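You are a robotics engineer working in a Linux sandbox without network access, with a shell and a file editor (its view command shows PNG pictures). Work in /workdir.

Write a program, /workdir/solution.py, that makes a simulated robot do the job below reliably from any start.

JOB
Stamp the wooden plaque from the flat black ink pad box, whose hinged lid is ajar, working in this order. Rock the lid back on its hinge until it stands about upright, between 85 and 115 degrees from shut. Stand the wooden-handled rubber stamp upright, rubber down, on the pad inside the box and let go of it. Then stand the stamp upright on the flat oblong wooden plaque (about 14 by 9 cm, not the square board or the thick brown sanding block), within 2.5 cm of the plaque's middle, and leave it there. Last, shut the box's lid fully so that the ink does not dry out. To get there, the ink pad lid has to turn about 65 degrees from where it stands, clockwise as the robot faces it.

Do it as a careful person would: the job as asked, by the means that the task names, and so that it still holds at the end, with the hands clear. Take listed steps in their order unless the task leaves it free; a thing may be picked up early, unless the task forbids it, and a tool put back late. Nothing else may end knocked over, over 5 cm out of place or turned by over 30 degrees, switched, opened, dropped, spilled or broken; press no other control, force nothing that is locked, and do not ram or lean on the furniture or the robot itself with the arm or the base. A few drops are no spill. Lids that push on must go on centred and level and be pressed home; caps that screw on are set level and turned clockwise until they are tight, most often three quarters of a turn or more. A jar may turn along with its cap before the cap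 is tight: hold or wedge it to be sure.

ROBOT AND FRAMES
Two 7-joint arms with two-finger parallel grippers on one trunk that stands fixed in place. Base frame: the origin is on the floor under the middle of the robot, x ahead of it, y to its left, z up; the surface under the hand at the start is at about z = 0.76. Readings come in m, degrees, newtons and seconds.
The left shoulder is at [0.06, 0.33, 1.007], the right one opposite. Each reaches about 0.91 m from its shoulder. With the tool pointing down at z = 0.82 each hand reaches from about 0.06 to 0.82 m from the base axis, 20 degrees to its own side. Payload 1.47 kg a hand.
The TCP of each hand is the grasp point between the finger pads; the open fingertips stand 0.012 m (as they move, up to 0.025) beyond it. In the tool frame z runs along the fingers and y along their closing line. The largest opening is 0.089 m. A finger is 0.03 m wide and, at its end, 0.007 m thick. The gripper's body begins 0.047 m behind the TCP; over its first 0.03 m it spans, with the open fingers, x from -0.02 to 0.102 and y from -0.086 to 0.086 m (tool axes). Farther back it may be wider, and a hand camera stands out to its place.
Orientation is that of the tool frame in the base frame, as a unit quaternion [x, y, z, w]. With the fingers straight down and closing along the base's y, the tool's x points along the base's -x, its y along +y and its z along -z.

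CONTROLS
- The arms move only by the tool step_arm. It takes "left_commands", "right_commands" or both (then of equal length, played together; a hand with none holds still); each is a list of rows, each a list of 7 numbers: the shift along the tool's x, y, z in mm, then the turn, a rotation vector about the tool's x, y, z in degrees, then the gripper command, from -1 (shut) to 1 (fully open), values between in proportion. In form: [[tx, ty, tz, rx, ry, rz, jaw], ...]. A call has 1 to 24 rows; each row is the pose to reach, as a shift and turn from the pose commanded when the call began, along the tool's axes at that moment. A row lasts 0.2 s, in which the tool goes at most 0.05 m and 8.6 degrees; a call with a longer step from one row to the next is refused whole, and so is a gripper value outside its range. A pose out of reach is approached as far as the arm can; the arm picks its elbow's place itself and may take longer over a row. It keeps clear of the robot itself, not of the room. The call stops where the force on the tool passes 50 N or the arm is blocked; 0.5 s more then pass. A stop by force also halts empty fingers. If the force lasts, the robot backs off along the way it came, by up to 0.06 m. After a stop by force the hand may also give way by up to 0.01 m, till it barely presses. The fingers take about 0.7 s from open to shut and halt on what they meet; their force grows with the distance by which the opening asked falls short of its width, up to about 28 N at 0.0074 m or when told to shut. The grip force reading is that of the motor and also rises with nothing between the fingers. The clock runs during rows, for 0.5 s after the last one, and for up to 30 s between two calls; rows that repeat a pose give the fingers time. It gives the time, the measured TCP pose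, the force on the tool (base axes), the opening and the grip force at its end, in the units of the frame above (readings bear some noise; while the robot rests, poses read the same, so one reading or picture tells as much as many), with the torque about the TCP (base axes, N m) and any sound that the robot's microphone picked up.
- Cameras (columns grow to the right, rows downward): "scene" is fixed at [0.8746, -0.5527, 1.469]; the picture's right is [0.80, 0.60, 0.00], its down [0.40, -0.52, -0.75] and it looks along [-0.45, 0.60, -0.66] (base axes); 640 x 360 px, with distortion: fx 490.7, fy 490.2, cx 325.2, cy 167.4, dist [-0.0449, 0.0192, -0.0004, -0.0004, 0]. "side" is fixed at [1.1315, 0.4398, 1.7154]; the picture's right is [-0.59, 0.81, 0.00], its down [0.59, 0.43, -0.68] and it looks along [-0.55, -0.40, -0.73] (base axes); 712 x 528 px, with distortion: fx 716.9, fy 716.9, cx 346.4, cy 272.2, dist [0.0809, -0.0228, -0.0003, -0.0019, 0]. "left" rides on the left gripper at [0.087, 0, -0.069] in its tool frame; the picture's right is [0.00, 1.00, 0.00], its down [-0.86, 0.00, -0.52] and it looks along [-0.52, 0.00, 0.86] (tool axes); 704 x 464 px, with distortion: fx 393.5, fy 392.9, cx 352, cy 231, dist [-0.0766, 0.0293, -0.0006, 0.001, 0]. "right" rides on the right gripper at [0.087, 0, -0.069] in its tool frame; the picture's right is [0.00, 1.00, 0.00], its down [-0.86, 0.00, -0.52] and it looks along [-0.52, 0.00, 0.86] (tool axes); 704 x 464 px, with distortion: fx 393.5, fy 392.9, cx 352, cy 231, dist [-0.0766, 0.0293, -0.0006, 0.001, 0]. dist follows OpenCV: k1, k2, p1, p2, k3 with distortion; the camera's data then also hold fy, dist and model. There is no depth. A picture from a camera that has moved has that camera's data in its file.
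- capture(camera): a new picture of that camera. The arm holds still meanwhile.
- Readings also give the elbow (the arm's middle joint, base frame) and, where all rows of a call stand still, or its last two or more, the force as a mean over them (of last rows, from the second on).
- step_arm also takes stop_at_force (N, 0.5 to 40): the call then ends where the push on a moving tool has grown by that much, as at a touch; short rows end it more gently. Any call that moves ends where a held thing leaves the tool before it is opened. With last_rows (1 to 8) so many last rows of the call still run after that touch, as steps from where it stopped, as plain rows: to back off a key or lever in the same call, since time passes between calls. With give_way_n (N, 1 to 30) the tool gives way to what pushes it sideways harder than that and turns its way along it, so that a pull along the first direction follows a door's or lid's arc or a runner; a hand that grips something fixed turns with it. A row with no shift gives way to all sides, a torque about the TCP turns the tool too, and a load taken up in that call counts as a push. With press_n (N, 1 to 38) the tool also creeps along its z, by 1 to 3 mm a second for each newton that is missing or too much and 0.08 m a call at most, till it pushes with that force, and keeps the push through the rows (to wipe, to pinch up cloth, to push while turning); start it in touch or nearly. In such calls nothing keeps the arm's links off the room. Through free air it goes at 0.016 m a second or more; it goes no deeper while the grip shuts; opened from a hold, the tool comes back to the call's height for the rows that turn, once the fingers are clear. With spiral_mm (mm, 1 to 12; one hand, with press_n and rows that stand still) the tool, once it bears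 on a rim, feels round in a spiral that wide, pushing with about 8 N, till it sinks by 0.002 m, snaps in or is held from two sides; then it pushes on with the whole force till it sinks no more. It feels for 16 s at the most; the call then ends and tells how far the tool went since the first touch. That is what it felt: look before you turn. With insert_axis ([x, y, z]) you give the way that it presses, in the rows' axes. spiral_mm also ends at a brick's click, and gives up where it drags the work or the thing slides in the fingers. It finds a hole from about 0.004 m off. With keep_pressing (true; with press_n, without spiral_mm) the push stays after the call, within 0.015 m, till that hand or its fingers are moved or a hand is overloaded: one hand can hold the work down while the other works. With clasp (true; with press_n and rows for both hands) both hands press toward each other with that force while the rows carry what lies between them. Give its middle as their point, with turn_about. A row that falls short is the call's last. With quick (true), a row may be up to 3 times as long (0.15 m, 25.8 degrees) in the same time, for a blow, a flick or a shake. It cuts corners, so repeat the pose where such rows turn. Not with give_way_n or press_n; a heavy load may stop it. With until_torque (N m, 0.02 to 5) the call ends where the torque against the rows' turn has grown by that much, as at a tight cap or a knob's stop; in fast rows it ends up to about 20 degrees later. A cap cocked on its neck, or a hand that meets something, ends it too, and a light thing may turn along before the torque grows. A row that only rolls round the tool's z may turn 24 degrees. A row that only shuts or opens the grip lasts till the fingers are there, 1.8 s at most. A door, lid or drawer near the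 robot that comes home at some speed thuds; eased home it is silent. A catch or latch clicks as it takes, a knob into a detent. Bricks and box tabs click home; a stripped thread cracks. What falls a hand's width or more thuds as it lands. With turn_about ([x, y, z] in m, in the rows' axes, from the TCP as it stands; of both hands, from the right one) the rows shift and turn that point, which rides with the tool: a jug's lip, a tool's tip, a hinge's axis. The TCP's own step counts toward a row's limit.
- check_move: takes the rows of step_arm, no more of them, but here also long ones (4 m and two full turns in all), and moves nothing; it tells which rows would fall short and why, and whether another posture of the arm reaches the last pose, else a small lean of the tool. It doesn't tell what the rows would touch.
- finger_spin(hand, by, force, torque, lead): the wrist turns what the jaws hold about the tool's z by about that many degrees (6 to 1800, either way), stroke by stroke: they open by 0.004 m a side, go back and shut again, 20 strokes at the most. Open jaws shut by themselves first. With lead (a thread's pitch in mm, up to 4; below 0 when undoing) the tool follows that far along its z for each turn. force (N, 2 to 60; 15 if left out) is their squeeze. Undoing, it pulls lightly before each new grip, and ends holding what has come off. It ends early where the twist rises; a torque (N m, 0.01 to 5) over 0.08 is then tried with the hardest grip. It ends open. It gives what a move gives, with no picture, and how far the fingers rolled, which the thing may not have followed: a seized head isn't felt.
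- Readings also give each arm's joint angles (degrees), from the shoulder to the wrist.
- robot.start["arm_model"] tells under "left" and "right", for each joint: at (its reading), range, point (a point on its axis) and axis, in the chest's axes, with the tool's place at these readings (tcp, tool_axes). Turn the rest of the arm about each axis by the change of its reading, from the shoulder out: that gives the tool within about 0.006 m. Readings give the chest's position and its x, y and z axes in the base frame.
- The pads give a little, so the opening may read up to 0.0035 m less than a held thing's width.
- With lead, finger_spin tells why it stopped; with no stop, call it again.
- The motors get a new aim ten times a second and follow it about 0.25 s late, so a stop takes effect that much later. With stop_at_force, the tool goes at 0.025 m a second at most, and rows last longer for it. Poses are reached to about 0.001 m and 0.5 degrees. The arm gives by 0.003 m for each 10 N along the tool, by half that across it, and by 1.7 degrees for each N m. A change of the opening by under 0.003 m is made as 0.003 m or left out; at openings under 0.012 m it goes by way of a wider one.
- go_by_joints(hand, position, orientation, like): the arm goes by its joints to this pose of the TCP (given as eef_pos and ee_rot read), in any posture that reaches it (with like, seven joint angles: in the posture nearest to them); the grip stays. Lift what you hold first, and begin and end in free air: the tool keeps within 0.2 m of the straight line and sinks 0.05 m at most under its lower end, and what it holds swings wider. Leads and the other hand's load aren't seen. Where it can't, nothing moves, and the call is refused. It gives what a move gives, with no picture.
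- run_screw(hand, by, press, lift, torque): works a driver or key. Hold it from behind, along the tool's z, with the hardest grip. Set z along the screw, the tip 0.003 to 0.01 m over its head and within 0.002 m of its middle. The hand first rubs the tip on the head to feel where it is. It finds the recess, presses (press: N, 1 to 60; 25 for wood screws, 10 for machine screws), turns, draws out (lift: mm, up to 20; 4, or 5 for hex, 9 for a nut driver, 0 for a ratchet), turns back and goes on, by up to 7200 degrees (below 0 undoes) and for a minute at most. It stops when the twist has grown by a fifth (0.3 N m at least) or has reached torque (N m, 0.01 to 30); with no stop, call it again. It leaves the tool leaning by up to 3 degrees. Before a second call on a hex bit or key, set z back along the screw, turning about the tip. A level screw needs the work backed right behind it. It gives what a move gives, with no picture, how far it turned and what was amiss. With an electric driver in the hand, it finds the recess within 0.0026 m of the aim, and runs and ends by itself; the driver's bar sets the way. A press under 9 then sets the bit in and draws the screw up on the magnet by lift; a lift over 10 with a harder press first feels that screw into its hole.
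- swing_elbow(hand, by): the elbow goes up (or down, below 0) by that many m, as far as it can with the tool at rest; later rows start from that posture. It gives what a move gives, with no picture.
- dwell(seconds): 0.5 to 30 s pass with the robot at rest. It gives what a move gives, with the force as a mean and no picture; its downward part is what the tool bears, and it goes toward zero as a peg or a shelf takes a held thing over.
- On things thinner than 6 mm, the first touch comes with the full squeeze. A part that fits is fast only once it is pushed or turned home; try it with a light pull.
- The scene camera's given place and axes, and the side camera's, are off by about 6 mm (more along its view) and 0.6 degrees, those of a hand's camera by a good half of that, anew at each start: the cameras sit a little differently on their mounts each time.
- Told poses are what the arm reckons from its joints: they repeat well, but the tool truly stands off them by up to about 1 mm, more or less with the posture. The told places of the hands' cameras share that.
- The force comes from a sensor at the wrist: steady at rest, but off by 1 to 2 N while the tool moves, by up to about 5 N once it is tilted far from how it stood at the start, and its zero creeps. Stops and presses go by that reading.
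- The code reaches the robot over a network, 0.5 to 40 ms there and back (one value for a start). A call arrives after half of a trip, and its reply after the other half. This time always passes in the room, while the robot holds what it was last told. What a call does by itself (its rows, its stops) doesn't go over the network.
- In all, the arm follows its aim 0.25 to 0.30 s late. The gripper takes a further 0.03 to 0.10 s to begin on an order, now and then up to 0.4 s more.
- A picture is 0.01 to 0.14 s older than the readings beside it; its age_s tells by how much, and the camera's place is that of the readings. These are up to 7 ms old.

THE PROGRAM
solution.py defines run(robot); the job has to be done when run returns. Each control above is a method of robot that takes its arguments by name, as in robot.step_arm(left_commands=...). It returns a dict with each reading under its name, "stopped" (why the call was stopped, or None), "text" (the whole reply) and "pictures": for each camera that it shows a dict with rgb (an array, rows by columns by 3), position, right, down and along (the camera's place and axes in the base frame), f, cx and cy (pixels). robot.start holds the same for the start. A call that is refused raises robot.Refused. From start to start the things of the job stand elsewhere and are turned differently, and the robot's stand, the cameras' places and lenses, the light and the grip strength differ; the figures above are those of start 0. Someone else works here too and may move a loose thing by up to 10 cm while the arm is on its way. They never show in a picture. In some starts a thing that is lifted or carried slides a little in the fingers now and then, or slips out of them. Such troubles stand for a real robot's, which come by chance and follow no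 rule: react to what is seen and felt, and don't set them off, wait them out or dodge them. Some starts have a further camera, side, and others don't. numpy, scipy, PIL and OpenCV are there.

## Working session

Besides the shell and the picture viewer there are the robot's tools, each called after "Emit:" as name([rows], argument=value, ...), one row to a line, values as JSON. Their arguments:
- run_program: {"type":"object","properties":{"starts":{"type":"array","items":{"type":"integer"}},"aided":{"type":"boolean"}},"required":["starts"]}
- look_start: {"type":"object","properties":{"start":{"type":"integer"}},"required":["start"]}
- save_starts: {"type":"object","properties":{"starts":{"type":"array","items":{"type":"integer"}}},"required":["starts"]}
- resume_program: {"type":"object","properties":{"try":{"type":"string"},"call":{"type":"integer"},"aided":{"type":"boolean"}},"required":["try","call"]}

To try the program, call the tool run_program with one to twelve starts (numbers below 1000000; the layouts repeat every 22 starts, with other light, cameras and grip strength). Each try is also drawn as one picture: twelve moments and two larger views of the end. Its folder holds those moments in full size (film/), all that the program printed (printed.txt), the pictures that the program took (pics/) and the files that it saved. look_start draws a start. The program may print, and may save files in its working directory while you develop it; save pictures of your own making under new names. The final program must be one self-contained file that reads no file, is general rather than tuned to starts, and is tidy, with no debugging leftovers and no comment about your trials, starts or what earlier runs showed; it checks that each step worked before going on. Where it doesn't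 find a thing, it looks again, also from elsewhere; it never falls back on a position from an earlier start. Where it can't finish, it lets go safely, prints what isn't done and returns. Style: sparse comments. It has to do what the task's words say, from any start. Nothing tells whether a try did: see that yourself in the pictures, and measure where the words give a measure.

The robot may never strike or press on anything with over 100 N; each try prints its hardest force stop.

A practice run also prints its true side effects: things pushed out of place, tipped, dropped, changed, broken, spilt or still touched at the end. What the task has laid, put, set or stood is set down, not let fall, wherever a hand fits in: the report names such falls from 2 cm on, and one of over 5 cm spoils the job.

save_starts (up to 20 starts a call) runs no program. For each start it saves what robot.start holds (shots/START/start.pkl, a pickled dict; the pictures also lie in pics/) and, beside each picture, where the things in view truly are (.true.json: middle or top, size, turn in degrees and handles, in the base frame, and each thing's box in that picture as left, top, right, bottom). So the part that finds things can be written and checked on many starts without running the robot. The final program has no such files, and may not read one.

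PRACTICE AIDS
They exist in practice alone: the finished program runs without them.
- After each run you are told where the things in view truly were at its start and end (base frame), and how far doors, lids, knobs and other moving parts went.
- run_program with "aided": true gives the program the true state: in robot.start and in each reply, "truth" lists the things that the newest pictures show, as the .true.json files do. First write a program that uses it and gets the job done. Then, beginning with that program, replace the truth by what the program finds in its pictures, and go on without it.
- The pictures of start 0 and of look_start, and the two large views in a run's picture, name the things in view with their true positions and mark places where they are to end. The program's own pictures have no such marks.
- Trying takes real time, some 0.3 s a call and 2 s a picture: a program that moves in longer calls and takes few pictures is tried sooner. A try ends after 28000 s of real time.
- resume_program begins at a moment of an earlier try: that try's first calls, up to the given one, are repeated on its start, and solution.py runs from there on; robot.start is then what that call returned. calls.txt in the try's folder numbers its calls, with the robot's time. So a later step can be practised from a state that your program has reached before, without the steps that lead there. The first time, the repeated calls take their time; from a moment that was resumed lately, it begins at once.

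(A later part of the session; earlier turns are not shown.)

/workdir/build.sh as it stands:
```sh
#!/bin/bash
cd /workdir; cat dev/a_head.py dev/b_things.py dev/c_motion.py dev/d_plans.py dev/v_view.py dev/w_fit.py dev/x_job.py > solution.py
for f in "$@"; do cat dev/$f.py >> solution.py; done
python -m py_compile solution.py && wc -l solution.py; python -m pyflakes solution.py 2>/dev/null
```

```bash
cd /workdir && ./build.sh && wc -l solution.py && diff solution.py final_candidate1.py; python -c "import ast;ast.parse(open('solution.py').read())"; grep -n "open(\|pickle\|truth\|imwrite" solution.py | head
```

```text
1358 solution.py
129:    def is_open(self):
```

```bash
cd /workdir && ls -la --time-style=full-iso *.py | tail -40; grep -n "def persist" solution.py final_candidate1.py; cat build.sh; ls runs
```

```text
-rw-r--r-- 1 agent agent   669 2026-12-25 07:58:48.910666132 +0000 ev15.py
-rw-r--r-- 1 agent agent   827 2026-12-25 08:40:07.782756733 +0000 ev16.py
-rw-r--r-- 1 agent agent   307 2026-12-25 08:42:45.234762488 +0000 ev17.py
-rw-r--r-- 1 agent agent   819 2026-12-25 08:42:59.827197827 +0000 ev18.py
-rw-r--r-- 1 agent agent  1799 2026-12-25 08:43:51.461854839 +0000 ev19.py
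-rw-r--r-- 1 agent agent  1008 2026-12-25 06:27:23.736944345 +0000 ev2.py
-rw-r--r-- 1 agent agent  1725 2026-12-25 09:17:06.622837830 +0000 ev20.py
-rw-r--r-- 1 agent agent   991 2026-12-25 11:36:25.203143329 +0000 ev21.py
-rw-r--r-- 1 agent agent   680 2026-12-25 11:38:41.579148313 +0000 ev22.py
-rw-r--r-- 1 agent agent   855 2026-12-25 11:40:38.399152583 +0000 ev23.py
-rw-r--r-- 1 agent agent  2081 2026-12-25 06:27:23.737219055 +0000 ev3.py
-rw-r--r-- 1 agent agent  1857 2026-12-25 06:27:23.737485245 +0000 ev4.py
-rw-r--r-- 1 agent agent  1516 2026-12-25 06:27:23.737716495 +0000 ev5.py
-rw-r--r-- 1 agent agent  1533 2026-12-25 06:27:23.737934225 +0000 ev6.py
-rw-r--r-- 1 agent agent   614 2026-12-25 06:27:23.738767825 +0000 ev7.py
-rw-r--r-- 1 agent agent  1343 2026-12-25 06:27:23.739261365 +0000 ev8.py
-rw-r--r-- 1 agent agent  1636 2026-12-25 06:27:23.739487545 +0000 ev9.py
-rw-r--r-- 1 agent agent  1364 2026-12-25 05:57:01.510263509 +0000 ffit.py
-rw-r--r-- 1 agent agent 62772 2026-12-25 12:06:27.364896171 +0000 final_candidate1.py
-rw-r--r-- 1 agent agent  1149 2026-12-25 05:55:49.450396419 +0000 fz.py
-rw-r--r-- 1 agent agent  1930 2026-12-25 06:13:36.070265788 +0000 lib.py
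-rw-r--r-- 1 agent agent   683 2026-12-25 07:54:09.790655930 +0000 mkposes.py
-rw-r--r-- 1 agent agent   902 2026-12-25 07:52:34.170633640 +0000 mkset.py
-rw-r--r-- 1 agent agent   851 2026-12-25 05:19:51.282317539 +0000 mont.py
-rw-r--r-- 1 agent agent  1523 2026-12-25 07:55:51.346659642 +0000 opt.py
-rw-r--r-- 1 agent agent  1325 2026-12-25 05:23:17.086557624 +0000 ov.py
-rw-r--r-- 1 agent agent   998 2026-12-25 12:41:33.107286160 +0000 padvis.py
-rw-r--r-- 1 agent agent   798 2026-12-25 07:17:29.547822815 +0000 rp1.py
-rw-r--r-- 1 agent agent   937 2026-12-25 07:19:46.357446401 +0000 rp2.py
-rw-r--r-- 1 agent agent  1282 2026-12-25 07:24:04.997648724 +0000 rp3.py
-rw-r--r-- 1 agent agent  1742 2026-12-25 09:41:46.893940027 +0000 rp4.py
-rw-r--r-- 1 agent agent   402 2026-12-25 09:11:58.214826558 +0000 rp5.py
-rw-r--r-- 1 agent agent  1514 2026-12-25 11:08:40.107082471 +0000 rp6.py
-rw-r--r-- 1 agent agent  1407 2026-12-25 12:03:42.116775290 +0000 rp7.py
-rw-r--r-- 1 agent agent   363 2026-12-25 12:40:44.547284385 +0000 seq.py
-rw-r--r-- 1 agent agent   308 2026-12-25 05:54:54.614394414 +0000 shw.py
-rw-r--r-- 1 agent agent 62773 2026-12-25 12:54:11.994724505 +0000 solution.py
-rw-r--r-- 1 agent agent   932 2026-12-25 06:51:42.827117807 +0000 sp.py
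-rw-r--r-- 1 agent agent   816 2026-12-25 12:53:50.123440349 +0000 st1.py
-rw-r--r-- 1 agent agent   819 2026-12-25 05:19:40.894317160 +0000 tab.py
solution.py:1330:    def persist(self, step, tries=15):
final_candidate1.py:1330:    def persist(self, step, tries=7):
#!/bin/bash
cd /workdir; cat dev/a_head.py dev/b_things.py dev/c_motion.py dev/d_plans.py dev/v_view.py dev/w_fit.py dev/x_job.py > solution.py
for f in "$@"; do cat dev/$f.py >> solution.py; done
python -m py_compile solution.py && wc -l solution.py; python -m pyflakes solution.py 2>/dev/null
003_start0
004_start9
005_start9
006_start4
007_start11
007_start13
007_start15
007_start2
007_start3
007_start5
007_start6
007_start8
008_start4
009_start0
009_start1
009_start10
009_start15
009_start2
009_start7
010_start113
010_start115
010_start116
010_start118
010_start119
010_start121
010_start122
010_start123
010_start124
010_start126
010_start127
010_start128
011_start130
011_start131
011_start132
011_start133
011_start134
011_start136
011_start139
011_start142
012_start131
012_start139
012_start142
012_start143
012_start145
012_start147
012_start148
012_start150
013_start113
013_start143
013_start201
013_start202
013_start203
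013_start204
013_start205
013_start206
013_start207
013_start208
013_start209
013_start210
014_start113
015_start139
015_start142
015_start147
015_start221
015_start222
015_start223
015_start233
015_start234
015_start235
015_start236
016_start147
016_start236
016_start240
016_start241
016_start242
016_start243
016_start244
016_start245
016_start246
016_start247
017_start236
017_start245
017_start246
018_start245
019_start236
019_start245
019_start248
019_start249
020_start300
020_start301
020_start302
020_start303
020_start304
020_start305
020_start306
020_start307
021_start302
021_start305
021_start307
021_start308
021_start309
021_start310
021_start311
021_start312
022_start1000
022_start1001
022_start1002
022_start1003
022_start1004
022_start1005
022_start1006
022_start1007
022_start1008
022_start1009
022_start1010
022_start1011
023_start1000
023_start1010
```

```bash
cd /workdir && sed -n 1,480p solution.py
```

```text
"""Open the ink pad, ink the stamp on it, stand the stamp on the plaque and shut the pad."""
import functools
import itertools

import cv2
import numpy as np
from scipy.spatial.transform import Rotation

UP = np.array([0.0, 0.0, 1.0])
DEG = np.pi / 180
TABLE = 0.76
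WORKSPACE = np.array([[0.33, -0.6], [0.93, 0.6]])


class GiveUp(Exception):
    """The job cannot be finished."""


class Setback(Exception):
    """A step went wrong; look again and retry."""


def unit(v):
    return np.asarray(v, float) / np.linalg.norm(v)


def heading(angle):
    return np.array([np.cos(angle), np.sin(angle), 0.0])


def bearing(v):
    return np.arctan2(v[1], v[0])


def turn(vector):
    return cv2.Rodrigues(np.asarray(vector, float))[0]


def turn_vector(matrix):
    return Rotation.from_matrix(matrix).as_rotvec()


def wrap(angle, period=2 * np.pi):
    return (angle + period / 2) % period - period / 2


def apart(a, b):
    return np.hypot(a[0] - b[0], a[1] - b[1])


def at_height(point, z):
    return np.array([point[0], point[1], z])


def lattice(*axes):
    return np.array(list(itertools.product(*axes)), float)


def tool_axes(yaw, lean=0.0, side=0.0):
    """Fingers down, camera toward yaw; lean tips the fingers that way, side to its left."""
    return turn(UP * yaw) @ turn([side, 0, 0]) @ turn([0, -lean, 0]) @ np.diag([1.0, -1.0, -1.0])


# ---------------------------------------------------------------- things

CORNERS = lattice((-1, 1), (-1, 1), (-1, 1))
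ALL_ROUND = np.arange(0, 360, 15) * DEG


def rings(profile, count=20):
    angles = np.arange(count) * 2 * np.pi / count
    return np.array([(r * np.cos(a), r * np.sin(a), z) for z, r in profile for a in angles])


def slab(x, y, heights, bevel=0.0013):
    return np.vstack([lattice((-x, x), (bevel - y, y - bevel), heights),
                      lattice((bevel - x, x - bevel), (-y, y), heights)])


class Thing:
    """A shape of convex parts; q holds x, y, z of its foot, its yaw, and what else can vary."""
    GROUPS, SEAMS = (0, 0, 0), []
    stamp_tip = (0, 0)

    def __init__(self, q):
        self.q = np.array(q, float)
        self.foot, self.yaw = self.q[:3], self.q[3]
        self.axes = turn(UP * self.yaw)

    def parts(self):
        return [middle + (CORNERS * half) @ axes.T for middle, axes, half in self.blocks()]

    def middle(self):
        return self.cores.mean(axis=0)

    def moved(self, shift):
        return type(self)([*(self.foot + shift), *self.q[3:]])

    def gap_to(self, other):
        """The farthest that a vertex lies from the other's nearest one."""
        mine, theirs = np.vstack(self.parts()), np.vstack(other.parts())
        return np.linalg.norm(mine[:, None] - theirs, axis=2).min(axis=1).max()

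    def settled(self, others):
        return self


class Box(Thing):
    """Yaw points from the hinge to the front; q[4] is the lid's angle."""
    name, shade, grain, trust_in_tone = "ink pad box", "dark", 0.006, 0.3
    HALF, RIM, PAD = (0.0357, 0.0547), 0.0115, 0.014
    HINGE, LID, THICK, HOLLOW, OPEN = 0.0365, 0.0725, 0.006, 0.004, 100 * DEG
    SPREAD, UNMOVED, LIKELY, SURE = (0.02, 0.02, 0, 0.3, 0.4), 0.38, 0.72, 0.85

    def __init__(self, q):
        super().__init__(q)
        self.angle = self.q[4] = max(0, self.q[4])
        self.front, self.side, _ = self.axes.T
        self.pivot = self.foot - self.HINGE * self.front + self.RIM * UP
        self.top = self.foot + self.PAD * UP
        self.stamp_yaws = self.yaw + np.array([90, -90, 75, 105, -75, -105, 60, 120, -60, -120]) * DEG

    @classmethod
    def shapes(cls):
        return [cls([0, 0, TABLE, *q]) for q in lattice(range(0, 360, 15), (0, 35, 65, 100, 135)) * DEG]

    @property
    def is_open(self):
        return abs(self.angle - self.OPEN) < 11 * DEG

    def lid_axes(self, angle):
        c, s = np.cos(angle), np.sin(angle)
        return np.column_stack([c * self.front + s * UP, self.side, c * UP - s * self.front])

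    def blocks(self):
        axes = self.lid_axes(self.angle)
        return [(self.foot + UP * self.RIM / 2, self.axes, np.array([*self.HALF, self.RIM / 2])),
                (self.pivot + axes @ [self.HINGE, 0, self.THICK - 0.0023], axes, np.array([*self.HALF, 0.0023]))]

    def parts(self):
        base, lid = super().parts()
        return [base, lid, np.vstack([base[[1, 3]] + 0.002 * self.front, base[[1, 3]], lid[:4]])]

    def bears(self, stamp):
        forth, aside, _ = np.abs((stamp.foot - self.top) @ self.axes)
        return stamp.tilt < 6 * DEG and forth < 0.012 and aside < 0.018

    def cores(self):
        return np.array([middle + s * self.side for middle, _, _ in self.blocks() for s in (-0.04, 0.04)])


class Plaque(Thing):
    name, shade, grain, trust_in_tone = "plaque", "wood", 0.006, 0.3
    HALF, HEIGHT = (0.069, 0.0443), 0.014
    SPREAD, UNMOVED, LIKELY, SURE = (0.02, 0.02, 0, 0.3), 0.54, 0.74, 0.85

    def __init__(self, q):
        super().__init__(q)
        self.top = self.foot + UP * self.HEIGHT
        self.stamp_yaws = self.yaw + ALL_ROUND

    @classmethod
    def shapes(cls):
        return [cls([0, 0, TABLE, yaw * DEG]) for yaw in range(0, 180, 10)]

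    def blocks(self):
        return [(self.top - 0.006 * UP, self.axes, np.array([*self.HALF, 0.006]))]

    def bears(self, stamp):
        return stamp.tilt < 6 * DEG and apart(stamp.foot, self.top) < 0.017

    def cores(self):
        return self.top + lattice((-0.045, 0.045), (-0.025, 0.025), (0,)) @ self.axes.T


class Spot:
    """A bare place on the table, for the stamp tipped by so much and turned to one of the yaws."""

    def __init__(self, place, tip=(0, 0), yaws=ALL_ROUND):
        self.top, self.stamp_tip, self.stamp_yaws = at_height(place, TABLE), tip, yaws


class Hold:
    """A place on the stamp's axis where it can be pinched."""

    def __init__(self, height, width):
        self.height, self.width, self.opening = height, width, width + 0.029


class Stamp(Thing):
    """Yaw runs along the block; q[4:6] tips it about its own long and short axis."""
    name, shade, grain, trust_in_tone = "stamp", "wood", 0.003, 1.0
    KNOB, ENDS, SIDES = Hold(0.058, 0.027), Hold(0.012, 0.06), Hold(0.012, 0.031)
    SPREAD, UNMOVED, LIKELY, SURE = (0.02, 0.02, 0.004, 0.4, 0.1, 0.1), 0.42, 0.63, 0.74
    GROUPS = (0, 0, 0, 0, 1)
    SHAPE = [slab(0.0299, 0.0156, (0.0033, 0.0202)), slab(0.0297, 0.0154, (0.0202,)),
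             slab(0.028, 0.0143, (0, 0.0033)), rings([(0.0202, 0.0089), (0.039, 0.0066)]),
             rings([(0.039, 0.0066), (0.057, 0.0137), (0.0615, 0.0134), (0.0667, 0.0102), (0.0676, 0.0055)])]
    SEAMS = np.flatnonzero(np.vstack(SHAPE)[:, 2] == 0.039)

    def __init__(self, q):
        super().__init__(q)
        self.axes = self.axes @ turn([*self.q[4:6], 0])
        self.tilt = np.arccos(np.clip(self.axes[2, 2], -1, 1))

    @classmethod
    def shapes(cls):
        standing = [cls([0, 0, TABLE + z, yaw * DEG, 0, 0]) for z in (0, Box.PAD) for yaw in range(0, 180, 20)]
        tips = [(25, 0), (50, 0), (72, 0), (93, 0), (114, 0), (0, 28), (0, 56), (0, 85), (0, 114)]
        tipped = [cls([0, 0, 0, *np.radians([yaw, *tip])]) for tip in tips for yaw in range(0, 360, 20)]
        return standing + [s.moved(UP * (TABLE + 0.006 - np.vstack(s.parts())[:, 2].min())) for s in tipped]

    def settled(self, others):
        """Without the noise in height and tilt, where it clearly stands flat on something."""
        if self.tilt > 6 * DEG:
            return self
        over = any(apart(self.foot, other.foot) < 0.07 for other in others if not isinstance(other, Stamp))
        level = Box.PAD if self.foot[2] > TABLE + (0.006 if over else 0.011) else 0
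        return Stamp([*self.foot[:2], TABLE + level, self.yaw, 0, 0])

    def at(self, height):
        return self.foot + height * self.axes[:, 2]

    def parts(self):
        return [self.foot + part @ self.axes.T for part in self.SHAPE]

    def blocks(self):
        return [(self.at(height), self.axes, np.array(half)) for height, half in (
            (0.01, (0.03, 0.016, 0.01)), (0.032, (0.008, 0.008, 0.012)), (0.056, (0.013, 0.013, 0.012)))]

    def cores(self):
        return self.foot + np.array([[-0.021, 0, 0.015], [0.021, 0, 0.015], [0, 0, 0.056]]) @ self.axes.T


# ---------------------------------------------------------------- arms

MAX_OPENING = 0.089
TIP = 0.025
TRAVEL = TABLE + 0.17
CAMERA_PLACE = np.array([0.087, 0.0, -0.069])


def fingertip(opening):
    """How far the fingertips stand beyond the TCP; they swing back as the jaws open."""
    return TIP - 0.013 * (opening / MAX_OPENING) ** 3.5


@functools.lru_cache
def hand_points(opening):
    """Points on the fingers, their links, the gripper's body and the wrist, in the tool frame."""
    half, tip = opening / 2, fingertip(opening)
    across = np.linspace(-0.015, 0.015, 5)
    parts = [lattice(across, (half, half + 0.007), np.linspace(tip - 0.021, tip, 6)),
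             lattice(across, (half + 0.016,), np.linspace(tip - 0.045, tip - 0.022, 4)),
             lattice(across, (half + 0.015, half + 0.03), (tip - 0.06, tip - 0.05)),
             lattice(np.linspace(-0.02, 0.02, 5), np.linspace(0, 0.086, 7), (-0.047,)),
             lattice(np.linspace(0.035, 0.102, 5), (0, 0.018, 0.035), (-0.047,)),
             lattice((-0.04, 0.102), (0, 0.025, 0.05), (-0.08, -0.11)),
             lattice((-0.05, 0.05), (0, 0.05), (-0.15, -0.19, -0.23, -0.27))]
    points = np.vstack(parts)
    return np.vstack([points, points * [1, -1, 1]])


def distances(points, solids):
    """Of each point from the nearest of the blocks, given as (middle, axes, half sizes)."""
    least = np.full(len(points), np.inf)
    for middle, axes, half in solids:
        excess = np.abs((points - middle) @ axes) - half
        least = np.minimum(least, np.linalg.norm(np.maximum(excess, 0), axis=1) + np.minimum(excess.max(axis=1), 0))
    return least


def clearance(points, solids):
    return min(points[:, 2].min() - TABLE, distances(points, solids).min())


def crowding(poses, opening, solids, margin=0.02):
    """Cost of coming near the solids, and of the gripper's body hanging low among other things."""
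    shape = hand_points(opening)
    points = np.vstack([p + shape @ R.T for p, R in poses])
    gap = clearance(points, solids)
    if gap < 0.003:
        return np.inf
    body = points[np.tile(shape[:, 2] < -0.045, len(poses)), 2].min() - TABLE
    return 3 * max(0, 1 - gap / margin) ** 2 + (max(0, 0.10 - body) / 0.03) ** 2


class Arm:
    def __init__(self, robot, name):
        self.robot, self.name = robot, name
        self.jaw = 1.0
        self.reading = robot.start
        model = robot.start["arm_model"][name]
        joints, z = np.array(model["point"]), np.array(model["tool_axes"])[2]
        self.shoulder = robot.start["chest position"] + joints[1] @ np.array(robot.start["chest axes"])
        self.span = np.linalg.norm(joints[3] - joints[1]) + np.linalg.norm(joints[5] - joints[3])
        to_tcp = model["tcp"] - joints[5]
        self.wrist_back = abs(to_tcp @ z)
        self.wrist_aside = np.sqrt(to_tcp @ to_tcp - self.wrist_back ** 2)
        self.outward = np.sign(self.shoulder[1])
        yaw = self.outward * 30 * DEG
        self.rest = at_height(self.shoulder + 0.44 * heading(yaw), TABLE + 0.27), tool_axes(yaw)
        self.signs = np.sign([model["axis"][0][2], -z @ model["axis"][6]])

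    @property
    def position(self):
        return np.array(self.reading[self.name + "_eef_pos"])

    @property
    def axes(self):
        return Rotation.from_quat(self.reading[self.name + "_ee_rot"]).as_matrix()

    @property
    def opening(self):
        return self.reading[self.name + "_opening"]

    def under_fingertips(self):
        """Blocks that stand for whatever has stopped the fingers on their way down."""
        lowest, aside = -0.015 * np.clip(5 * self.axes[2, 0], -1, 1), self.opening / 2 + 0.0035
        ends = self.position + lattice((lowest,), (-aside, aside), (fingertip(self.opening),)) @ self.axes.T
        return [(end - 0.01 * UP, np.eye(3), np.array([0.016, 0.016, 0.011])) for end in ends]

    def wrist(self, p, R):
        """How far the arm has to stretch for a pose, and how far its last joint has to roll."""
        x, y, z = (p - self.wrist_back * R[:, 2] - self.shoulder) @ R
        return np.hypot(np.hypot(x, y) - self.wrist_aside, z), np.arctan2(y, x)

    def strain(self, poses):
        """Cost of holding these poses in turn; infinite if one is out of reach."""
        stretch, roll = np.array([self.wrist(p, R) for p, R in poses]).T
        spare, roll = self.span - stretch.max(), np.abs(np.unwrap(roll)).max()
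        if spare < 0.012 or stretch.min() < 0.25 or roll > 155 * DEG:
            return np.inf
        return (2 * max(0, 1 - spare / 0.06) ** 2 + (max(0, roll - 90 * DEG) / (50 * DEG)) ** 2
                + (max(0, 0.33 - stretch.min()) / 0.08) ** 2)

    def rows(self, poses):
        p0, R0 = self.position, self.axes
        rows, last = [], np.zeros(3)
        for p, R in poses:
            vector = turn_vector(R0.T @ R) / DEG
            if np.linalg.norm(vector - last) > 180:
                vector -= 360 * unit(vector)
            last = vector
            rows.append([*map(float, (p - p0) @ R0 * 1000), *map(float, vector), self.jaw])
        return rows

    def between(self, start, end, step=0.04, swing=7 * DEG):
        """Poses on the straight way to end, turning the way round that the last joint allows."""
        (p0, R0), (p1, R1) = start, end
        expected = (bearing(p1 - self.shoulder) - bearing(p0 - self.shoulder)
                    + self.wrist(p1, R1)[1] - self.wrist(p0, R0)[1])
        yaw = wrap(bearing(R1[:, 0]) - bearing(R0[:, 0]))
        if abs(yaw) > 20 * DEG:
            yaw = expected + wrap(yaw - expected)
        rest = turn_vector(turn(-UP * yaw) @ R1 @ R0.T)
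        count = int(np.ceil(max(1, np.linalg.norm(p1 - p0) / step, (abs(yaw) + np.linalg.norm(rest)) / swing)))
        return [(p0 + (p1 - p0) * t, turn(UP * yaw * t) @ turn(rest * t) @ R0)
                for t in np.arange(1, count + 1) / count]

    def through(self, waypoints, **pace):
        poses = [(self.position, self.axes)]
        for pose in waypoints:
            poses += self.between(poses[-1], pose, **pace)
        return poses[1:]

    def can_follow(self, waypoints):
        poses = self.through(waypoints)
        picks = np.unique(np.linspace(0, len(poses) - 1, 24).round().astype(int))
        try:
            reply = self.robot.check_move(**{self.name + "_commands": self.rows([poses[i] for i in picks])})
        except self.robot.Refused:
            return False
        return "fall short" not in reply["text"]

    def follow(self, poses, **options):
        """Returns why the move was stopped, or None."""
        for i in range(0, len(poses), 24):
            rows = self.rows(poses[i:i + 24])
            self.reading = self.robot.step_arm(**{self.name + "_commands": rows}, **options)
            if self.reading["stopped"]:
                return self.reading["stopped"]
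            if not self.is_at(*poses[i:i + 24][-1]):
                return "out of reach"
        return None

    def is_at(self, p, R):
        return np.linalg.norm(self.position - p) < 0.005 and np.linalg.norm(turn_vector(self.axes.T @ R)) < 4 * DEG

    def move(self, p, R=None, step=0.04, swing=7 * DEG, **options):
        return self.follow(self.through([(p, self.axes if R is None else R)], step=step, swing=swing), **options)

    def set_opening(self, opening):
        jaw = float(np.clip(2 * opening / MAX_OPENING - 1, -1, 1))
        if jaw != self.jaw:
            self.jaw = jaw
            self.reading = self.robot.step_arm(**{self.name + "_commands": [[0, 0, 0, 0, 0, 0, jaw]] * 3})

    def rise(self, height=TRAVEL):
        p = self.position
        if p[2] < height - 0.005:
            self.move(at_height(p, height), step=0.03)

    def travel(self, waypoints):
        """Go to the first pose through free air, in a posture from which the others can follow."""
        p, R = waypoints[0]
        if apart(p, self.position) < 0.02 and np.allclose(R, self.axes, atol=0.1):
            way = [(p, R)]
        else:
            self.rise()
            way = [(at_height(p, max(p[2], TRAVEL)), R), (p, R)]
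        if self.can_follow(way + waypoints[1:]) and not self.follow(self.through(way)):
            # The arm may arrive in another posture than was foreseen.
            if len(waypoints) == 1 or self.can_follow(waypoints[1:]):
                return True
        self.rise(TRAVEL + 0.05)
        above = at_height(p, max(p[2], TRAVEL + 0.05))
        return self.change_posture(above, R) and self.can_follow(waypoints) and not self.move(p, R)

    def change_posture(self, p, R):
        like = [self.signs[0] * bearing(p - self.shoulder) / DEG, 25, 0, 95, 0, 60,
                self.signs[1] * self.wrist(p, R)[1] / DEG]
        try:
            self.reading = self.robot.go_by_joints(
                hand=self.name, position=p.tolist(), orientation=Rotation.from_matrix(R).as_quat().tolist(),
                like=[float(angle) for angle in like])
        except self.robot.Refused:
            return False
        return not self.reading["stopped"]

    @property
    def parked(self):
        return np.linalg.norm(self.position - self.rest[0]) < 0.02

    def park(self):
        if not self.parked:
            self.travel([self.rest])


# ---------------------------------------------------------------- plans

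OVERLAP = 0.014
HOVER = 0.07
CARRY = TABLE + 0.038


def cheapest(options, count=4):
    """The best few of (cost, ...) tuples."""
    return sorted((o for o in options if np.isfinite(o[0])), key=lambda o: o[0])[:count]


def raised(pose, height):
    return pose[0] + UP * height, pose[1]


def viewpoints(arms, target, toward, slant, solids, grip=None):
    """Hand poses that show the target above the fingers, at a slant from the direction toward."""
    options = []
    sight = unit([-0.28 if grip else -0.40, 0, 0.92])
    wanted = -np.cos(slant) * UP - np.sin(slant) * heading(toward)
    for arm in [grip.arm] if grip else arms:
        outward = bearing(target - arm.shoulder)
        turns = lattice(range(-135, 136, 15), (-10, 5, 23, 38, 52), (-25, 0, 25)) * DEG
        if grip:
            choices = [(0, turn(UP * yaw) @ grip.axes.T) for yaw in ALL_ROUND]
        else:
            choices = [(0.3 * abs(yaw) + abs(side), tool_axes(outward + yaw, lean, side)) for yaw, lean, side in turns]
        for cost, R in choices:
            ray = R @ sight
            p = target - 0.27 * ray - R @ CAMERA_PLACE
            p -= ray * max(0, (p[2] - (TRAVEL if grip else TABLE + 0.14)) / min(ray[2], -0.1))
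            cost += arm.strain([(p, R), (at_height(p, max(p[2], TRAVEL)), R)])
            cost += (np.arccos(np.clip(ray @ wanted, -1, 1)) / (12 * DEG)) ** 2
            if np.isfinite(cost):
                blocked = clearance(target - np.arange(0.03, 0.15, 0.01)[:, None] * ray, solids) < 0.015
                options.append((cost + 20 * blocked + 0.5 * arm.parked, arm, [(p, R)]))
```

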